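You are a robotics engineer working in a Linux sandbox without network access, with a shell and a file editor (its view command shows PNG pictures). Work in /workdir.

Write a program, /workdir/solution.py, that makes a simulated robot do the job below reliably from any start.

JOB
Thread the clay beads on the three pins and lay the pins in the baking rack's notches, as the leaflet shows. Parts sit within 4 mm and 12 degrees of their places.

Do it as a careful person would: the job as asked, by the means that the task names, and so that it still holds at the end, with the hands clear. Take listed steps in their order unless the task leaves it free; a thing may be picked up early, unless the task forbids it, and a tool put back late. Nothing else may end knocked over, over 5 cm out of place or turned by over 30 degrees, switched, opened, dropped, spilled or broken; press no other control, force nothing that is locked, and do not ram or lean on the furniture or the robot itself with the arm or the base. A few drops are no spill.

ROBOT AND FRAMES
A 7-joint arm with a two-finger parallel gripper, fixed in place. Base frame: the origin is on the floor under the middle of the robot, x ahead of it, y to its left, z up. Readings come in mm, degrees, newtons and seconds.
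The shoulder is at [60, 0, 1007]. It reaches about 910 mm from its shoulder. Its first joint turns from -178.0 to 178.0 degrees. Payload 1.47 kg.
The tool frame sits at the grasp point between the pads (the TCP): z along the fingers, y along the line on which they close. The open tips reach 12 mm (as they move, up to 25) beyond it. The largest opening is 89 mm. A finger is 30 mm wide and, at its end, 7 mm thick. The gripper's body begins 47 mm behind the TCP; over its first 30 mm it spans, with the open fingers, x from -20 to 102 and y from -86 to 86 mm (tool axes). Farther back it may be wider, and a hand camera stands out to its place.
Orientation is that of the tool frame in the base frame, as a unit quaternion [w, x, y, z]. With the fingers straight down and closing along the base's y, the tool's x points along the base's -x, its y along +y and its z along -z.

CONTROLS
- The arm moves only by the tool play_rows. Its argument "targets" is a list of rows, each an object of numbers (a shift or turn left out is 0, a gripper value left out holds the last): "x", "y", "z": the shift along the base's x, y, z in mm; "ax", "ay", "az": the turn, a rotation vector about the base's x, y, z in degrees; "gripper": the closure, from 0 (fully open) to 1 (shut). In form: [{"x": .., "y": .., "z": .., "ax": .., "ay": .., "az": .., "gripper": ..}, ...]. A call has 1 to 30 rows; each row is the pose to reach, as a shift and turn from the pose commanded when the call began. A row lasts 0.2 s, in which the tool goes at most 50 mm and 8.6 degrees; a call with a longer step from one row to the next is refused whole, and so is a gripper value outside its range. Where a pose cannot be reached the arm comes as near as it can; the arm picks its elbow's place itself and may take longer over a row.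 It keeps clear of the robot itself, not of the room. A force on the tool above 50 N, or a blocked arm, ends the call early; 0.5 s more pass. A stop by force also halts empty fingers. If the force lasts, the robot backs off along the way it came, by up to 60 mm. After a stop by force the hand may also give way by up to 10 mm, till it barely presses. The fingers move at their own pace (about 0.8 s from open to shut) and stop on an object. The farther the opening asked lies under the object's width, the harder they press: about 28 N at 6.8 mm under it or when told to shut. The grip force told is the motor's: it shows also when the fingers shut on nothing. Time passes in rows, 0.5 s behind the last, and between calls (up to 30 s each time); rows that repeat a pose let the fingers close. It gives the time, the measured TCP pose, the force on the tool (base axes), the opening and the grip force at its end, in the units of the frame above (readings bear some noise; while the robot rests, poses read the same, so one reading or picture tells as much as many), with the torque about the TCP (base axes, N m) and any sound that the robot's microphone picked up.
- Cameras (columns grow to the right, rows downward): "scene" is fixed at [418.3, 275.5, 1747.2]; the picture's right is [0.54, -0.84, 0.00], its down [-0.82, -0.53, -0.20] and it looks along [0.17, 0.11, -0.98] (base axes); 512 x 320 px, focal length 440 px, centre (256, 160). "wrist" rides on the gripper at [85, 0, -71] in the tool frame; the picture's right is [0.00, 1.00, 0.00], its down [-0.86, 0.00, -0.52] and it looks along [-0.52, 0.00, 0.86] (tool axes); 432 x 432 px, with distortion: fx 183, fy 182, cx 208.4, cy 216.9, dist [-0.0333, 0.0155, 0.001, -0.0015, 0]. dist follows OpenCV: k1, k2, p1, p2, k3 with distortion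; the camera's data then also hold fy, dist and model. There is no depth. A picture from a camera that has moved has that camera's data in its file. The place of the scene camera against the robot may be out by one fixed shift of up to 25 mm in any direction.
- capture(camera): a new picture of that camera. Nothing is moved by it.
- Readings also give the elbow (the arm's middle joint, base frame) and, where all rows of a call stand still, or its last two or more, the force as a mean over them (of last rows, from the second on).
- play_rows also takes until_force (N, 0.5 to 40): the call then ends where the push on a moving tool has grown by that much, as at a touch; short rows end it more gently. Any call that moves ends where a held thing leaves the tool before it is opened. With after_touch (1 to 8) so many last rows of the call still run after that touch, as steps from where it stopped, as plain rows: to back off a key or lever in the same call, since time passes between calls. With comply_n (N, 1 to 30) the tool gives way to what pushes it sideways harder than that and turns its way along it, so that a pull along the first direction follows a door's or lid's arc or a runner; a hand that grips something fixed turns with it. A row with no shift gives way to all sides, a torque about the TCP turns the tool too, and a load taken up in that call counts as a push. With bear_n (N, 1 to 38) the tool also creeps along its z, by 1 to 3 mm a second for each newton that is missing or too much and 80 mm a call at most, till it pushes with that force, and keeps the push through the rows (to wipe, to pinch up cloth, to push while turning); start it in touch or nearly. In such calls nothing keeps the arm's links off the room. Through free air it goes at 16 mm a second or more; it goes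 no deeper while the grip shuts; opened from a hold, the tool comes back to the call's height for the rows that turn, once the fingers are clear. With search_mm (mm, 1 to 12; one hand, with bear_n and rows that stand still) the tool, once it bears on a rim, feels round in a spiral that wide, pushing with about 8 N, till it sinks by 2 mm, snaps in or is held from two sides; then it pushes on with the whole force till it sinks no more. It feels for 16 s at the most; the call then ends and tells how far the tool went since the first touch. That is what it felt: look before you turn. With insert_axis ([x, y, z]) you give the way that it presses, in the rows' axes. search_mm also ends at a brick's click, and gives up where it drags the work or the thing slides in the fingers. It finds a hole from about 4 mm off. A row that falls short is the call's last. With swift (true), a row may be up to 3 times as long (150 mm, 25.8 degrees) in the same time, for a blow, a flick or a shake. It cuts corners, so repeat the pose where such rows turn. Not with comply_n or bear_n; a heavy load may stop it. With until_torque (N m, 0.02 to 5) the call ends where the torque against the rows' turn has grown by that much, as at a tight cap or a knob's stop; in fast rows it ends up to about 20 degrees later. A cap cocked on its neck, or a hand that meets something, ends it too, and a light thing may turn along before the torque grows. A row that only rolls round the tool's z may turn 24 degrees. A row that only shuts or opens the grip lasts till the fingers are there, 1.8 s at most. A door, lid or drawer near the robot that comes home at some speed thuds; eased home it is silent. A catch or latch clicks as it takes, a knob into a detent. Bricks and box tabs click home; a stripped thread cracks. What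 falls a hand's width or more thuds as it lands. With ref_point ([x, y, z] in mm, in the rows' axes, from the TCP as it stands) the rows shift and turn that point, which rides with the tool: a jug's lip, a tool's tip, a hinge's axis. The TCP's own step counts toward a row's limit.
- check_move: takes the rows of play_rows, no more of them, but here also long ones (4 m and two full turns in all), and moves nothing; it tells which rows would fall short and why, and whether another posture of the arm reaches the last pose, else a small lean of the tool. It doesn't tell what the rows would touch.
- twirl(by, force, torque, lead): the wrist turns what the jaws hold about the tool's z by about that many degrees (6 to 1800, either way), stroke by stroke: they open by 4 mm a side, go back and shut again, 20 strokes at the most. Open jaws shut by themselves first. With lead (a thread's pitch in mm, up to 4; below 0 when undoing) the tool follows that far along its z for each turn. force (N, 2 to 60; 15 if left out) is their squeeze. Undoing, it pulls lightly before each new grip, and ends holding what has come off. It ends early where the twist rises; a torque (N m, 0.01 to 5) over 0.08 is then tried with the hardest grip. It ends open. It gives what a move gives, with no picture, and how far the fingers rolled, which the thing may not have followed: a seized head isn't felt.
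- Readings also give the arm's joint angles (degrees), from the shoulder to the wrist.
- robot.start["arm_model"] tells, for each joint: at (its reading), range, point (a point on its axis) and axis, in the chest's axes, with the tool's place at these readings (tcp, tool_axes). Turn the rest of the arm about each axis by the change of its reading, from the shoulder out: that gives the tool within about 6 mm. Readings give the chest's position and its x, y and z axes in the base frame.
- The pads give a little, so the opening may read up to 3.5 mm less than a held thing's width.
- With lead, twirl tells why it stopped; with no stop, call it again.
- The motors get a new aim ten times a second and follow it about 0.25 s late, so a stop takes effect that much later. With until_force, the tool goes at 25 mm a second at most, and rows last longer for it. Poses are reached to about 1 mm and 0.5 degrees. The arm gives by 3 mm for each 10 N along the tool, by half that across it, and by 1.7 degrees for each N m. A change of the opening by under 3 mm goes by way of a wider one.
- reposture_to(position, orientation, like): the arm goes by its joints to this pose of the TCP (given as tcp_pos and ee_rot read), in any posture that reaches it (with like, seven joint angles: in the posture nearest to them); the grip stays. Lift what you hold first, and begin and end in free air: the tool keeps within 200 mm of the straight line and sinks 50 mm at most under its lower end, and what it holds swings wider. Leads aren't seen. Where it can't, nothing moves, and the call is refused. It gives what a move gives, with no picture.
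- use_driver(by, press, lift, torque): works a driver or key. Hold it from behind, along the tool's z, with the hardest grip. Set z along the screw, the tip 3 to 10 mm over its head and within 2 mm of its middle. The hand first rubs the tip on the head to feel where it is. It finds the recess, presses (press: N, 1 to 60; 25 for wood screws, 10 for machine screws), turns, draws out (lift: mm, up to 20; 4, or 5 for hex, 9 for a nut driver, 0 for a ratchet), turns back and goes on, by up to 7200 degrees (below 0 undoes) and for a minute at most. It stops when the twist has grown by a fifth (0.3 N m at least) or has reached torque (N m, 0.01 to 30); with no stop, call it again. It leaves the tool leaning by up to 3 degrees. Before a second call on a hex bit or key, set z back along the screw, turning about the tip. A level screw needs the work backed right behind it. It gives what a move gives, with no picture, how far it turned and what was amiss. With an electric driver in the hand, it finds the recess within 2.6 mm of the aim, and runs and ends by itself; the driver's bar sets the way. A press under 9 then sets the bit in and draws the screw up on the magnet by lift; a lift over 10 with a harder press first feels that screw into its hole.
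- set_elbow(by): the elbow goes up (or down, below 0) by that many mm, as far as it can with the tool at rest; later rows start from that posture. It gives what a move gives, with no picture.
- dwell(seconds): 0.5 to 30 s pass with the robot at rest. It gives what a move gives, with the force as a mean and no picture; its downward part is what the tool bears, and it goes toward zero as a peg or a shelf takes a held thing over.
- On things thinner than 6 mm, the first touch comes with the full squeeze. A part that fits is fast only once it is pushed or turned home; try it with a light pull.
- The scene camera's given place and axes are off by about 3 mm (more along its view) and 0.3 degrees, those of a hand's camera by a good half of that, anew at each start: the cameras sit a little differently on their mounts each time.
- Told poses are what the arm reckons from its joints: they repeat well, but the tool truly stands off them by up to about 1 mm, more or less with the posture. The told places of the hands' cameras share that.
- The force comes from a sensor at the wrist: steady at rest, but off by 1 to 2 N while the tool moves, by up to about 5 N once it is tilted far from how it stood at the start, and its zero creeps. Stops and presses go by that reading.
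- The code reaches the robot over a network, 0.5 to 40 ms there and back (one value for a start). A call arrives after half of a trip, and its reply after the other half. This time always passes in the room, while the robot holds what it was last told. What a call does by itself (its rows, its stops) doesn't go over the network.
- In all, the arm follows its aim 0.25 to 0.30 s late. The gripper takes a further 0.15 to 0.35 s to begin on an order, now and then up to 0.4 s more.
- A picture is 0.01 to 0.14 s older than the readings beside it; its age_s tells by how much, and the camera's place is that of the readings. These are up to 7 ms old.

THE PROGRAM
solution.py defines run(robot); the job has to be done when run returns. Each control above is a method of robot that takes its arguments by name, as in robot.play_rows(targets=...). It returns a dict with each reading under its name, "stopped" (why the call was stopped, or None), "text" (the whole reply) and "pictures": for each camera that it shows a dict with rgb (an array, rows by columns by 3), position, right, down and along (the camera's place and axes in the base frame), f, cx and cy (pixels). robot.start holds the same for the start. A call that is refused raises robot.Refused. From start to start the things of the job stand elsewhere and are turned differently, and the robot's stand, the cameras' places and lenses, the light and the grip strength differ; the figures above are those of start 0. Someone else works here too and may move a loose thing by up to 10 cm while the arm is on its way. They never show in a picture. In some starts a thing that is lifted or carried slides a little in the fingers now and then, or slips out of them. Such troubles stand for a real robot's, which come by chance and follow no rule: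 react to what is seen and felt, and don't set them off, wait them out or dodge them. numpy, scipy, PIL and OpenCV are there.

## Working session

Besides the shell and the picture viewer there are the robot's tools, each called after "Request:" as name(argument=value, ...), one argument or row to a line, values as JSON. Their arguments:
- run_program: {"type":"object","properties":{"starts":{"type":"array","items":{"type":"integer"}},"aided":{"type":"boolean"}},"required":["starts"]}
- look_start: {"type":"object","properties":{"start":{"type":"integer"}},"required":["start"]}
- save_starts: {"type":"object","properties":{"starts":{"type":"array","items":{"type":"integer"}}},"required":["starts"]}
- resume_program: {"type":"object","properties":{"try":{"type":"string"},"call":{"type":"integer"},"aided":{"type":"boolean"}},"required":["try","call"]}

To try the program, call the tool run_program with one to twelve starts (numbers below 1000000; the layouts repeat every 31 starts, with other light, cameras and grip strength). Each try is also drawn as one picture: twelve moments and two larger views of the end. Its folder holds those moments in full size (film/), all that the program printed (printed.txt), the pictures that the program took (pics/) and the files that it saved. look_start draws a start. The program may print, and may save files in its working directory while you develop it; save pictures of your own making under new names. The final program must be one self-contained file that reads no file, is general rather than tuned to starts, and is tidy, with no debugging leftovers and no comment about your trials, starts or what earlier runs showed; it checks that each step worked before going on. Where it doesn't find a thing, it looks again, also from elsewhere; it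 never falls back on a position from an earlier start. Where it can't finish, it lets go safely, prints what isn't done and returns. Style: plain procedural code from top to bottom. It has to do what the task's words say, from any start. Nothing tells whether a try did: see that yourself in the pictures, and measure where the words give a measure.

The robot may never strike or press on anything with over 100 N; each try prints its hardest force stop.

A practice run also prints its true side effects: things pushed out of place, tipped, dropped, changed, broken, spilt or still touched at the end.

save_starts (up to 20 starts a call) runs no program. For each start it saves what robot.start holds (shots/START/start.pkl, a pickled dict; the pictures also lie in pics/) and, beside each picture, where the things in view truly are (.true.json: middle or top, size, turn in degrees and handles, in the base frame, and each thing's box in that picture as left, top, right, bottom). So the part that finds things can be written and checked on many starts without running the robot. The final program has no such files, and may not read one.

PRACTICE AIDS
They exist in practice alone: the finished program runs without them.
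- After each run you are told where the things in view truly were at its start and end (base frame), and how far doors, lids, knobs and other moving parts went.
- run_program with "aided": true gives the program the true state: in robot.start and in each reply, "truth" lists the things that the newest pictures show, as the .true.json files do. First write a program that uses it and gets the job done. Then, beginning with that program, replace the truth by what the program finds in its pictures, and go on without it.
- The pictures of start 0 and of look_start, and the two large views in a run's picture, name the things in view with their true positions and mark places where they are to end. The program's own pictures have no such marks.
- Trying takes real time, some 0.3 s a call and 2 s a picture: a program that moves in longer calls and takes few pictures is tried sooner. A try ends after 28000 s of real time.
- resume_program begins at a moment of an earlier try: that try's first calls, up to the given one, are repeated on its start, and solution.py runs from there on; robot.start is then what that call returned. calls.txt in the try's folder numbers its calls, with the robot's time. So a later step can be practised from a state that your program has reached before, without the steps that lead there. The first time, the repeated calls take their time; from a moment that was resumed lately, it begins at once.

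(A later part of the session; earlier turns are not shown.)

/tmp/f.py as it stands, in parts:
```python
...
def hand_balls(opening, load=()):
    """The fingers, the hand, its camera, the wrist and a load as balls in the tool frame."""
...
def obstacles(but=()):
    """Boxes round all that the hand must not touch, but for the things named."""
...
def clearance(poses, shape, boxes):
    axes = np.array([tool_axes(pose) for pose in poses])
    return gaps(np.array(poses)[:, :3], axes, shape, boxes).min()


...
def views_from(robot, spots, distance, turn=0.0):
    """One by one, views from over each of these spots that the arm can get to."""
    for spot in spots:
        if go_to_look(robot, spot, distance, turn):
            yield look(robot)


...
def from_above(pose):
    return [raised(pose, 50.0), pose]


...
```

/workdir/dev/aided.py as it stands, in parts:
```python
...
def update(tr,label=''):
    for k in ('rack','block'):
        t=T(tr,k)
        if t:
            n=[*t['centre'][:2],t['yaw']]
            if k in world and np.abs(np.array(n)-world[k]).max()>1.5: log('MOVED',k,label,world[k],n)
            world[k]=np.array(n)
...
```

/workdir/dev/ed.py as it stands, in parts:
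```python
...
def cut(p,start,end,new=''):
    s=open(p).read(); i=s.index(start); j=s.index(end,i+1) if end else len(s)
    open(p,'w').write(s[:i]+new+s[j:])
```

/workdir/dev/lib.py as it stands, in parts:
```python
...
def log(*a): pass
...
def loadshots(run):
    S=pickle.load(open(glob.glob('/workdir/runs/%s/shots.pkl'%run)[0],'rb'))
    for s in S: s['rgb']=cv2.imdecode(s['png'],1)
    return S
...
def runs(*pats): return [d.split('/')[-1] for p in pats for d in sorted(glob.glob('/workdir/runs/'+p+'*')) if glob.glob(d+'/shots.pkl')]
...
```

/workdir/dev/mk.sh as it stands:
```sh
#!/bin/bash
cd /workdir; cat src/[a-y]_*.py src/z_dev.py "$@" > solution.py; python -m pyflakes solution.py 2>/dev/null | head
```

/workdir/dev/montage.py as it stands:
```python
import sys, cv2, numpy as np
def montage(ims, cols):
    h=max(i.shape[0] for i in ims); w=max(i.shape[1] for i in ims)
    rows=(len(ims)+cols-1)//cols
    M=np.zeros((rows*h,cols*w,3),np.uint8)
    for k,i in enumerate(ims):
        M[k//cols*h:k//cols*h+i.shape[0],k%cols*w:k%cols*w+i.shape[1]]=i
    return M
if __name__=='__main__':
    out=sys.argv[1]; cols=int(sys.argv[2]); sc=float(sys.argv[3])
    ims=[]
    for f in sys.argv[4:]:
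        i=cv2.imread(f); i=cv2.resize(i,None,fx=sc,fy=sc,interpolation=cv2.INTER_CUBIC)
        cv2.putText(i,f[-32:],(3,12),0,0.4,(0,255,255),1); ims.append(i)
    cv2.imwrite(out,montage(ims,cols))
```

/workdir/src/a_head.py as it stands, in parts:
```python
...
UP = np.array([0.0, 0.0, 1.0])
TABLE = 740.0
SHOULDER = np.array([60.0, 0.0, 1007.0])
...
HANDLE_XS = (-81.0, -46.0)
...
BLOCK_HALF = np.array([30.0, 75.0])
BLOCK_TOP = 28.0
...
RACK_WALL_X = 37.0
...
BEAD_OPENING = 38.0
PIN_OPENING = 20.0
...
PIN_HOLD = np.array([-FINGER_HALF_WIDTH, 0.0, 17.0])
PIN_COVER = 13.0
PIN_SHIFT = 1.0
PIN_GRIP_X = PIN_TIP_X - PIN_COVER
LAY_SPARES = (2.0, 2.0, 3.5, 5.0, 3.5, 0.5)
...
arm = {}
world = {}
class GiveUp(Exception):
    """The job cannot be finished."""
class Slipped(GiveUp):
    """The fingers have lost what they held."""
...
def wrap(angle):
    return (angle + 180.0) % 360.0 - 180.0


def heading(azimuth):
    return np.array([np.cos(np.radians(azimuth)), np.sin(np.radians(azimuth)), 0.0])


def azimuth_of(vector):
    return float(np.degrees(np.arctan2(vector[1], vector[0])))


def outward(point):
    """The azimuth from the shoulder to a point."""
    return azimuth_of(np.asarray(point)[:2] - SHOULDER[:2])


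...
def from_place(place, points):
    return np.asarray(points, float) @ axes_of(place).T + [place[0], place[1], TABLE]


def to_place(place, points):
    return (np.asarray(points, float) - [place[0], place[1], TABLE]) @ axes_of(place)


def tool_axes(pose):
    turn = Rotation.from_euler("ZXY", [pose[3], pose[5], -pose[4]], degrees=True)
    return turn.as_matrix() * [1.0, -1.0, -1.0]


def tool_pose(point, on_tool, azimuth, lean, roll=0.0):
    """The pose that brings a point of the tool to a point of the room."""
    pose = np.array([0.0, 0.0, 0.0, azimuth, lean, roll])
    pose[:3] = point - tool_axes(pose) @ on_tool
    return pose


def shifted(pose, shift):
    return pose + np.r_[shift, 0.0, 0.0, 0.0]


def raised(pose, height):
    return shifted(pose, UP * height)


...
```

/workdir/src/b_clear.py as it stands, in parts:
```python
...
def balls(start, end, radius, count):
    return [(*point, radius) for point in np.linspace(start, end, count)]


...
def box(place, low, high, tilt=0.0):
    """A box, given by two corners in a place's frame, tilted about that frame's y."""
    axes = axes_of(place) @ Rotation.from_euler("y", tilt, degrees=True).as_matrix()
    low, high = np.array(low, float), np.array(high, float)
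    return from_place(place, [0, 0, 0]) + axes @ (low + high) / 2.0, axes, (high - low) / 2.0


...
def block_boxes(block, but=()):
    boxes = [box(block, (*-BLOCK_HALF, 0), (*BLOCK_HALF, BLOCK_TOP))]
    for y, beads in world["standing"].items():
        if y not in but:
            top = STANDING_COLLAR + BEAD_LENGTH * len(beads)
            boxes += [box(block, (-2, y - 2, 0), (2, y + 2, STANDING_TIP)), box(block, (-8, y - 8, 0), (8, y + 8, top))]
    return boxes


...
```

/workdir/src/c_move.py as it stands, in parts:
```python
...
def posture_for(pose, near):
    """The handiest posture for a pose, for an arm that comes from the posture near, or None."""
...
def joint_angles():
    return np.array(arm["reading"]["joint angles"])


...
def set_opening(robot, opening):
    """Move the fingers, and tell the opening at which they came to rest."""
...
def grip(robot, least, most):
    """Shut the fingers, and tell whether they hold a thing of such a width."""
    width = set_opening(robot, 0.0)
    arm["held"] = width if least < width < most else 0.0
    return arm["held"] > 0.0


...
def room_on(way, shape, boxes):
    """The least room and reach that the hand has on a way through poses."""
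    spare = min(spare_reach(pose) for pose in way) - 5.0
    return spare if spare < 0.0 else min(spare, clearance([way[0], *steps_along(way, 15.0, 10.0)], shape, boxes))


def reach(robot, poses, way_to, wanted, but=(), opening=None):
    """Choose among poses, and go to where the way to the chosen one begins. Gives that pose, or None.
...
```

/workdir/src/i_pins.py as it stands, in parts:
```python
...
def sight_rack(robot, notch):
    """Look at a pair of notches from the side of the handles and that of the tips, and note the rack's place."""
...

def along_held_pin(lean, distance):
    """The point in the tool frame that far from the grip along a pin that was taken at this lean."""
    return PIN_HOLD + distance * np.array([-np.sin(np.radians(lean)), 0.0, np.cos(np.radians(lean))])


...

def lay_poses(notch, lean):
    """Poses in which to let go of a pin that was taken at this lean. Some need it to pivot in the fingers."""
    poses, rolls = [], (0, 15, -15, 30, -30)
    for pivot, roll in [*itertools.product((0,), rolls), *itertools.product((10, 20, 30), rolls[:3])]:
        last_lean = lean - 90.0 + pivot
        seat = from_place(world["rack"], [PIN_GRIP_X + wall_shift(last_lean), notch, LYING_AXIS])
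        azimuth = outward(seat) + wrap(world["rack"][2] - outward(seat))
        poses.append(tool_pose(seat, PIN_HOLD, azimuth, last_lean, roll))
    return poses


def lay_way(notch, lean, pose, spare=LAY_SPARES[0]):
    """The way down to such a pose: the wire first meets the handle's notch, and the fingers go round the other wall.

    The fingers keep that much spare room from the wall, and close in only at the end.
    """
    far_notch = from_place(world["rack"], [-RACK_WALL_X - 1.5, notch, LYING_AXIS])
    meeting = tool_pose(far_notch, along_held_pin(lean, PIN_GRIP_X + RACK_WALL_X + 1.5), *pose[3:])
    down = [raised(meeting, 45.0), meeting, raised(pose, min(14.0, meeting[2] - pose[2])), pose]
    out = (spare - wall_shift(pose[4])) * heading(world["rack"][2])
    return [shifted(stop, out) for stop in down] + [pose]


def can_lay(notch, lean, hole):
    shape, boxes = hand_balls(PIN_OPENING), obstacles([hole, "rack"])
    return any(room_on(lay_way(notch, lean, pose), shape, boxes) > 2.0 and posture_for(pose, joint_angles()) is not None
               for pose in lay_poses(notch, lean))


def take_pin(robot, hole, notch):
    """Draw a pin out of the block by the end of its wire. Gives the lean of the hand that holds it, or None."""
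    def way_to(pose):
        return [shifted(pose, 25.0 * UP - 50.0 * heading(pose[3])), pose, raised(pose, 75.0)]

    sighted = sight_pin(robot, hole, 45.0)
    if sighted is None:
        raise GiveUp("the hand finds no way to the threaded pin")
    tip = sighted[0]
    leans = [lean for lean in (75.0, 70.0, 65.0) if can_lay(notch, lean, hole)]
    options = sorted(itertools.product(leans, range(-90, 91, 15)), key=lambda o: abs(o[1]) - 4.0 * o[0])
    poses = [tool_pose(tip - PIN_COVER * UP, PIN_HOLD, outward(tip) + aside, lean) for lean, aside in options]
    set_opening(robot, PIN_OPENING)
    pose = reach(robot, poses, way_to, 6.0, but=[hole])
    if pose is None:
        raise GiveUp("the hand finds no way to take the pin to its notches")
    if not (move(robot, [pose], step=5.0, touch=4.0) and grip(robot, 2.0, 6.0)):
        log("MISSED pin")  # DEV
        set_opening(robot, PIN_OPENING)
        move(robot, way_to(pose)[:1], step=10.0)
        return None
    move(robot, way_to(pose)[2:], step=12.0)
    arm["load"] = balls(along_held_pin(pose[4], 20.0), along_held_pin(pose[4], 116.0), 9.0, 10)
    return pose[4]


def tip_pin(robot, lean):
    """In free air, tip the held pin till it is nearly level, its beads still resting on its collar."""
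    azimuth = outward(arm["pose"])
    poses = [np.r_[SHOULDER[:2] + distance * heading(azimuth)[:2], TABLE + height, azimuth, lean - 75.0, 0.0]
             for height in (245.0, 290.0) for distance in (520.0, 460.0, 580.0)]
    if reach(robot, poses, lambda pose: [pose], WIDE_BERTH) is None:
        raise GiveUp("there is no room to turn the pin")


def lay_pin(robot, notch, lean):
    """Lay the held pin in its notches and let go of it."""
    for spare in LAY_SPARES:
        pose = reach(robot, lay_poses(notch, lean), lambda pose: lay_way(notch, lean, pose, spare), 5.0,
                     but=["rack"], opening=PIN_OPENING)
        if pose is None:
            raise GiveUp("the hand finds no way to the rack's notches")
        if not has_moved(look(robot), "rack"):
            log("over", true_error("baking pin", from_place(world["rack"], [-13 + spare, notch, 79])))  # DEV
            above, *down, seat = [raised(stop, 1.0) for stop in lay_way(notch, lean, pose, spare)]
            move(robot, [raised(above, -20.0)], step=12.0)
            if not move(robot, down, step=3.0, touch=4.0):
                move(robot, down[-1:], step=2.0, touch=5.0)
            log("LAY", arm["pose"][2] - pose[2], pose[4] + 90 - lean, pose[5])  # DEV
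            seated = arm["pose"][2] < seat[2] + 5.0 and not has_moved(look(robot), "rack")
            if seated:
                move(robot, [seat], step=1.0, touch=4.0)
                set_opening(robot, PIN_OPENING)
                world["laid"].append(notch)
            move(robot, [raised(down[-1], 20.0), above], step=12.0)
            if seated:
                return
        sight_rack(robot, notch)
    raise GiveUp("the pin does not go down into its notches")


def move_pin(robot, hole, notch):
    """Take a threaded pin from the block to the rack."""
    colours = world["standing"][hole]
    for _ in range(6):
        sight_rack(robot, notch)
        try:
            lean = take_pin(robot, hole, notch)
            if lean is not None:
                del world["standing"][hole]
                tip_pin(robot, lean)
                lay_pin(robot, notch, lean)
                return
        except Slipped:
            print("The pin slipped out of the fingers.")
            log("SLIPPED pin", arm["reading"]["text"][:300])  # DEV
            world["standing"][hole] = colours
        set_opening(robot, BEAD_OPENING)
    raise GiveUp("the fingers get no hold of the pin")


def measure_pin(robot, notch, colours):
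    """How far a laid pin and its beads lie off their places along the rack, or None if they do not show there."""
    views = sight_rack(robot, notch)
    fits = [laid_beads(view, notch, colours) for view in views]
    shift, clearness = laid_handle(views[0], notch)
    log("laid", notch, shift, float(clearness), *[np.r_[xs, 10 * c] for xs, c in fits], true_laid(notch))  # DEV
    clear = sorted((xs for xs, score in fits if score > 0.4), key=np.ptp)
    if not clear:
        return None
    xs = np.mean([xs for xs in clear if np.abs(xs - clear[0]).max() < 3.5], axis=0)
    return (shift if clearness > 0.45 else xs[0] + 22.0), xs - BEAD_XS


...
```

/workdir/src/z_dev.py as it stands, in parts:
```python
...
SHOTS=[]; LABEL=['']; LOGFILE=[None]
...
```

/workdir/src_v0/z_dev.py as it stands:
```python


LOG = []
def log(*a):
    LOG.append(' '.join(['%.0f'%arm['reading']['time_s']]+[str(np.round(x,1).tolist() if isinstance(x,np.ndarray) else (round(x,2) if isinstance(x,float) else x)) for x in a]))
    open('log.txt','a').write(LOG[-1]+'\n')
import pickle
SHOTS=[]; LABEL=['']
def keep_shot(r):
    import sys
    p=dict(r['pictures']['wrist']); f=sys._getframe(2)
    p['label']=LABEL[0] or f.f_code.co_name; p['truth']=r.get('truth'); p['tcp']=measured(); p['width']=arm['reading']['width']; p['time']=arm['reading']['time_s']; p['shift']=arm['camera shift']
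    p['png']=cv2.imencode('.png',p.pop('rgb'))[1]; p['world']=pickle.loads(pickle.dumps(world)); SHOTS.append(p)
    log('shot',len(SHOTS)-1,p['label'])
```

```bash
cd /workdir && cat > dev/f2.py <<'E'
from lib import *
for r in runs('045_start5','047_start6','030_'):
    S=loadshots(r); s=S[-1]
    rack=s['world'].get('rack')
    for t in [t for t in (s['truth'] or []) if 'baking pin' in t['name'] and t['tilt']>20]:
        p=to_place(rack,t['centre'])
        if abs(p[0]+13)<8 and abs(p[2]-34)<4: continue
        world.clear(); world.update(s['world'])
        up=[to_place(world['block'],u['centre'])[1] for u in s['truth'] if 'baking pin' in u['name'] and u['tilt']<20]
        world['standing']={50.0*round(y/50):[] for y in up}
        c=np.array(t['centre']); az=t['yaw']+90; sl=90-t['tilt']
        d=heading(az)*np.cos(np.radians(sl))+UP*np.sin(np.radians(sl))
        h=c-50.5*d
        world['beads']=[b for b in world['beads'] if np.linalg.norm(b['centre']-c)>50]
        boxes=obstacles(); boxes=[b for k,b in enumerate(boxes) if k!=4]
        out=[]
        for flip in (0,180):
            for lean in (0,-15,15,-30,30):
                pose=tool_pose(h,np.array([0,0,20.0]),az+flip,(sl if flip==0 else -sl)+lean)
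                out.append(round(clearance([pose,raised(pose,25),raised(pose,50)],hand_balls(20.0),boxes)))
        print(r,'handle in block frame',to_place(world['block'],h),'dir',round(wrap(az-world['block'][2])),'slope',sl,'standing',list(world['standing']),out)
E
python3 dev/f2.py
```

```text
045_start5 handle in block frame [  0.5 -55.   38.1] dir -91 slope -15 standing [] [32, 0, 66, -65, 82, 70, 86, 0, 82, -65]
047_start6 handle in block frame [ 14.1 -35.5  35.2] dir 81 slope 2 standing [0.0, 50.0] [3, -22, 9, -17, 7, 2, 10, -22, 11, -17]
030_start11 handle in block frame [-81.9 -31.7   6.4] dir 109 slope 3 standing [0.0, 50.0] [17, 19, 26, -11, 37, 17, 26, 19, 17, 10]
030_start13 handle in block frame [-38.2  64.6  34.4] dir -75 slope 3 standing [0.0, 50.0] [-2, -27, 2, -16, -32, -2, 2, -27, -32, -16]
030_start16 handle in block frame [41.1  7.9 37.1] dir 59 slope -15 standing [0.0, -50.0] [11, 12, -4, 13, -28, -9, -4, 12, -28, 13]
030_start3 handle in block frame [-80.  157.1   6.2] dir -36 slope 2 standing [0.0, -50.0] [60, 57, 55, 29, 46, 60, 53, 57, 19, 30]
030_start7 handle in block frame [-45.8   8.8  34.5] dir 127 slope -12 standing [0.0, -50.0] [15, 16, -4, 15, -29, -16, -7, 12, -29, 15]
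030_start9 handle in block frame [  99.7 -105.3   37.9] dir 168 slope -16 standing [0.0, 50.0] [-7, -6, -6, -6, -6, -7, -6, -6, -6, -6]
```

```bash
cd /workdir && cat dev/ed.py && cp -r src keep/src_v5 && python3 - <<'E'
import re
p='/workdir/src/i_pins.py'; s=open(p).read()
def rep(a,b):
    global s
    assert s.count(a)==1,(a,s.count(a)); s=s.replace(a,b)
rep('''def along_held_pin(lean, distance):
    """The point in the tool frame that far from the grip along a pin that was taken at this lean."""
    return PIN_HOLD + distance * np.array([-np.sin(np.radians(lean)), 0.0, np.cos(np.radians(lean))])
''','''def along_held_pin(hold, lean, distance):
    """The point in the tool frame that far from hold toward the handle, on a pin that is upright at this lean."""
    return hold + distance * np.array([-np.sin(np.radians(lean)), 0.0, np.cos(np.radians(lean))])


def note_held_pin(hold, lean):
    arm["load"] = balls(along_held_pin(hold, lean, 20.0), along_held_pin(hold, lean, 116.0), 9.0, 10)
''')
rep('''def lay_poses(notch, lean):
    """Poses in which to let go of a pin that was taken at this lean. Some need it to pivot in the fingers."""
    poses, rolls = [], (0, 15, -15, 30, -30)
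    for pivot, roll in [*itertools.product((0,), rolls), *itertools.product((10, 20, 30), rolls[:3])]:
''','''def lay_poses(notch, hold, lean):
    """Poses in which to let go of a held pin. Some need it to pivot, as it can where it is held by its wire."""
    poses, rolls, pivots = [], (0, 15, -15, 30, -30), (10, 20, 30) if hold is PIN_HOLD else ()
    for pivot, roll in [*itertools.product((0,), rolls), *itertools.product(pivots, rolls[:3])]:
''')
rep("tool_pose(seat, PIN_HOLD, azimuth, last_lean, roll)","tool_pose(seat, hold, azimuth, last_lean, roll)")
rep("def lay_way(notch, lean, pose, spare=LAY_SPARES[0]):","def lay_way(notch, hold, lean, pose, spare=LAY_SPARES[0]):")
rep("along_held_pin(lean, PIN_GRIP_X + RACK_WALL_X + 1.5)","along_held_pin(hold, lean, PIN_GRIP_X + RACK_WALL_X + 1.5)")
rep('''    return any(room_on(lay_way(notch, lean, pose), shape, boxes) > 2.0 and posture_for(pose, joint_angles()) is not None
               for pose in lay_poses(notch, lean))''','''    return any(room_on(lay_way(notch, PIN_HOLD, lean, pose), shape, boxes) > 2.0
               and posture_for(pose, joint_angles()) is not None for pose in lay_poses(notch, PIN_HOLD, lean))''')
rep('''    arm["load"] = balls(along_held_pin(pose[4], 20.0), along_held_pin(pose[4], 116.0), 9.0, 10)
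''','''    note_held_pin(PIN_HOLD, pose[4])
''')
rep('''def tip_pin(robot, lean):
    """In free air, tip the held pin till it is nearly level, its beads still resting on its collar."""
    azimuth = outward(arm["pose"])
    poses = [np.r_[SHOULDER[:2] + distance * heading(azimuth)[:2], TABLE + height, azimuth, lean - 75.0, 0.0]''','''def tip_pin(robot, lean, slope):
    """In free air, turn the held pin till it rises so steeply toward its tip."""
    azimuth = outward(arm["pose"])
    poses = [np.r_[SHOULDER[:2] + distance * heading(azimuth)[:2], TABLE + height, azimuth, lean - 90.0 + slope, 0.0]''')
rep("def lay_pin(robot, notch, lean):","def lay_pin(robot, notch, hold, lean):")
rep('''        pose = reach(robot, lay_poses(notch, lean), lambda pose: lay_way(notch, lean, pose, spare), 5.0,''','''        pose = reach(robot, lay_poses(notch, hold, lean), lambda pose: lay_way(notch, hold, lean, pose, spare), 5.0,''')
rep("for stop in lay_way(notch, lean, pose, spare)]","for stop in lay_way(notch, hold, lean, pose, spare)]")
a=s.index('def move_pin('); b=s.index('def measure_pin(')
s=s[:a]+'''def take_fallen_pin(robot, handle, way):
    """Lift a fallen pin by its handle, and let its beads slide back to its collar. Gives hold and lean, or None."""
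    def way_to(pose):
        return from_above(pose) + [raised(pose, 50.0) + [0.0, 0.0, 0.0, 0.0, max(10.0 - slope, 0.0), 0.0]]

    slope = np.degrees(np.arcsin(way[2]))
    azimuth = outward(handle) + wrap(azimuth_of(way) - outward(handle))
    poses = [tool_pose(handle, HANDLE_HOLD, azimuth, slope + lean) for lean in (0, -10, 10, -20, 20)]
    set_opening(robot, PIN_OPENING)
    pose = reach(robot, poses, way_to, 5.0, but=["block", "rack"])
    if pose is None:
        raise GiveUp("the hand finds no way to the fallen pin")
    if not move(robot, [pose], step=3.0, touch=4.0):
        move(robot, [raised(arm["pose"], 1.0)])
    log("HANDLE", arm["pose"] - pose)  # DEV
    hold = (handle + (PIN_GRIP_X - np.mean(HANDLE_XS)) * way - arm["pose"][:3]) @ tool_axes(pose)
    lean = 90.0 + pose[4] - slope
    if not grip(robot, 9.0, 14.0):
        log("MISSED handle")  # DEV
        set_opening(robot, PIN_OPENING)
        move(robot, way_to(pose)[:1], step=10.0)
        return None
    move(robot, way_to(pose)[2:], step=10.0)
    note_held_pin(hold, lean)
    tip_pin(robot, lean, 60.0)
    return hold, lean


def move_pin(robot, hole, notch):
    """Take a threaded pin from the block to the rack. If the fingers lose it, see where it is, and take it from there."""
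    colours = world["standing"][hole]
    for attempt in range(6):
        sight_rack(robot, notch)
        fallen = sight_fallen_pin(robot, hole, colours) if attempt else None
        try:
            if fallen is None:
                lean = take_pin(robot, hole, notch)
                held = None if lean is None else (PIN_HOLD, lean)
            else:
                del world["standing"][hole]
                held = take_fallen_pin(robot, *fallen)
            if held is not None:
                world["standing"].pop(hole, None)
                tip_pin(robot, held[1], 15.0)
                lay_pin(robot, notch, *held)
                return
        except Slipped:
            print("The pin slipped out of the fingers.")
            log("SLIPPED pin", arm["reading"]["text"][:300])  # DEV
        world["standing"][hole] = colours
        set_opening(robot, BEAD_OPENING)
    raise GiveUp("the fingers get no hold of the pin")


'''+s[b:]
open(p,'w').write(s)
p='/workdir/src/a_head.py'; s=open(p).read()
rep("PIN_COVER = 13.0\n","HANDLE_HOLD = np.array([0.0, 0.0, 20.0])\nPIN_COVER = 13.0\n")
open(p,'w').write(s)
p='/workdir/src/b_clear.py'; s=open(p).read()
rep("    boxes = [box(block, (*-BLOCK_HALF, 0), (*BLOCK_HALF, BLOCK_TOP))]\n","""    boxes = [] if "block" in but else [box(block, (*-BLOCK_HALF, 0), (*BLOCK_HALF, BLOCK_TOP))]\n""")
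open(p,'w').write(s)
E
cat > dev/x_fall.py <<'E'

STAGED=set(); real_take=take_pin
def take_pin(robot,hole,notch):
    if notch in STAGED: return real_take(robot,hole,notch)
    STAGED.add(notch); global move
    rng=np.random.default_rng(int(abs(world['rack'][0])*10)+int(notch)+50+SEED)
    real_move=move
    def staged(robot,path,step=25.0,touch=None):
        if not arm['held']: return real_move(robot,path,step,touch)
        kind=rng.choice(KINDS); at=arm['pose'].copy()
        h={'top':20.0,'hole':40.0,'fall':rng.uniform(30,55)}[kind]; off={'top':rng.uniform(4,9),'hole':0.0,'fall':rng.uniform(3.5,6)}[kind]*heading(rng.uniform(0,360))
        real_move(robot,[raised(at,max(h,24.0))],10.0); real_move(robot,[shifted(at,off+UP*h)],3.0)
        log('STAGED',kind,h,off); set_opening(robot,8.0); real_move(robot,[shifted(at,off+UP*75)],12.0)
        raise Slipped('staged')
    move=staged
    try: return real_take(robot,hole,notch)
    finally: move=real_move
SEED=0; KINDS=['fall']*5+['top','hole']
def true_fallen(back=3):
    best=None
    for s in SHOTS[-back:]:
        for t in s['truth']:
            p=to_place(world['rack'],t['centre'])
            if 'baking pin' in t['name'] and t['tilt']>20 and not (abs(p[0]+13)<8 and abs(p[2]-34)<4 and min(abs(p[1]-y) for y in world['laid']+[999])<4):
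                sl=90-t['tilt']; d=heading(t['yaw']+90)*np.cos(np.radians(sl))+UP*np.sin(np.radians(sl))
                best=(np.array(t['centre'])-50.5*d,d)
    return best
E
cat > dev/x_fall_true.py <<'E'
def sight_fallen_pin(robot,hole,colours):
    foot=from_place(world['block'],[0,hole,BLOCK_TOP]); LABEL[0]='fall %d %s'%(hole,','.join(colours))
    views=list(views_from(robot,[foot+75*heading(outward(foot)+a) for a in (180,60,-60)],230.0))
    f=true_fallen(); log('TRUE fallen',None if f is None else to_place(world['block'],f[0]),None if f is None else f[1])
    if f is not None:
        LABEL[0]='close %d %s'%(hole,','.join(colours)); side=heading(azimuth_of(f[1])+90)
        views=list(views_from(robot,[f[0]+40*f[1]+50*k*side for k in (-1,1)],185.0))
    LABEL[0]=''
    return f
E
dev/mk.sh dev/x_fall.py dev/x_fall_true.py; python3 - <<'E'
import sys; sys.path.insert(0,'/workdir/dev')
from lib import *
# check the convention of yaw/tilt for the pin's direction against the beads
for r in runs('045_start5','047_start6','030_'):
    s=loadshots(r)[-1]
    for t in [t for t in (s['truth'] or []) if 'baking pin' in t['name'] and t['tilt']>20]:
        b=[np.array(u['centre'])-t['centre'] for u in s['truth'] if 'clay bead' in u['name'] and u['tilt']>20 and np.linalg.norm(np.array(u['centre'])-t['centre'])<75]
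        if b: print(r,t['yaw'],t['tilt'],round(wrap(azimuth_of(max(b,key=np.linalg.norm))-t['yaw'])))
E
```

```text
def edit(p,*pairs):
    s=open(p).read()
    for a,b in pairs:
        assert a in s,(p,a)
        s=s.replace(a,b)
    open(p,'w').write(s)
def cut(p,start,end,new=''):
    s=open(p).read(); i=s.index(start); j=s.index(end,i+1) if end else len(s)
    open(p,'w').write(s[:i]+new+s[j:])
045_start5 -18.0 90 33
045_start5 -19.0 90 145
045_start5 -103.0 105 88
047_start6 -72.0 88 86
030_start11 -54.0 87 91
030_start13 117.0 87 -93
030_start16 58.0 105 30
030_start3 -57.0 88 -92
030_start7 121.0 102 144
030_start9 -10.0 106 -119
```

```bash
cd /workdir && python3 - <<'E'
import sys; sys.path.insert(0,'dev')
from ed import *
cut('dev/x_fall.py','def true_fallen',None,'''def true_pin(s,world):
    for t in s['truth']:
        p=to_place(world['rack'],t['centre'])
        if 'baking pin' in t['name'] and t['tilt']>20 and not (abs(p[0]+13)<8 and abs(p[2]-34)<4 and min(abs(p[1]-y) for y in world['laid']+[999])<4):
            c=np.array(t['centre']); sl=90-t['tilt']
            b=[np.array(u['centre'])-c for u in s['truth'] if 'clay bead' in u['name'] and abs(u['tilt']-t['tilt'])<9 and np.linalg.norm(np.array(u['centre'])-c)<76]
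            b=[v for v in b if abs(v[2]-np.linalg.norm(v)*np.sin(np.radians(sl)))<4 or np.linalg.norm(v)<12]
            if not b: continue
            far=max(b,key=np.linalg.norm)
            d=heading(azimuth_of(far))*np.cos(np.radians(sl))+UP*np.sin(np.radians(sl))
            return c-50.5*d,d,sorted(round(v@d-13) for v in b)
def true_fallen(back=3):
    found=[f for f in (true_pin(s,world) for s in SHOTS[-back:]) if f]
    if found: log('TRUE beads at',found[-1][2]); return found[-1][:2]
''')
E
dev/mk.sh dev/x_fall.py dev/x_fall_true.py
```

```text
(no output)
```

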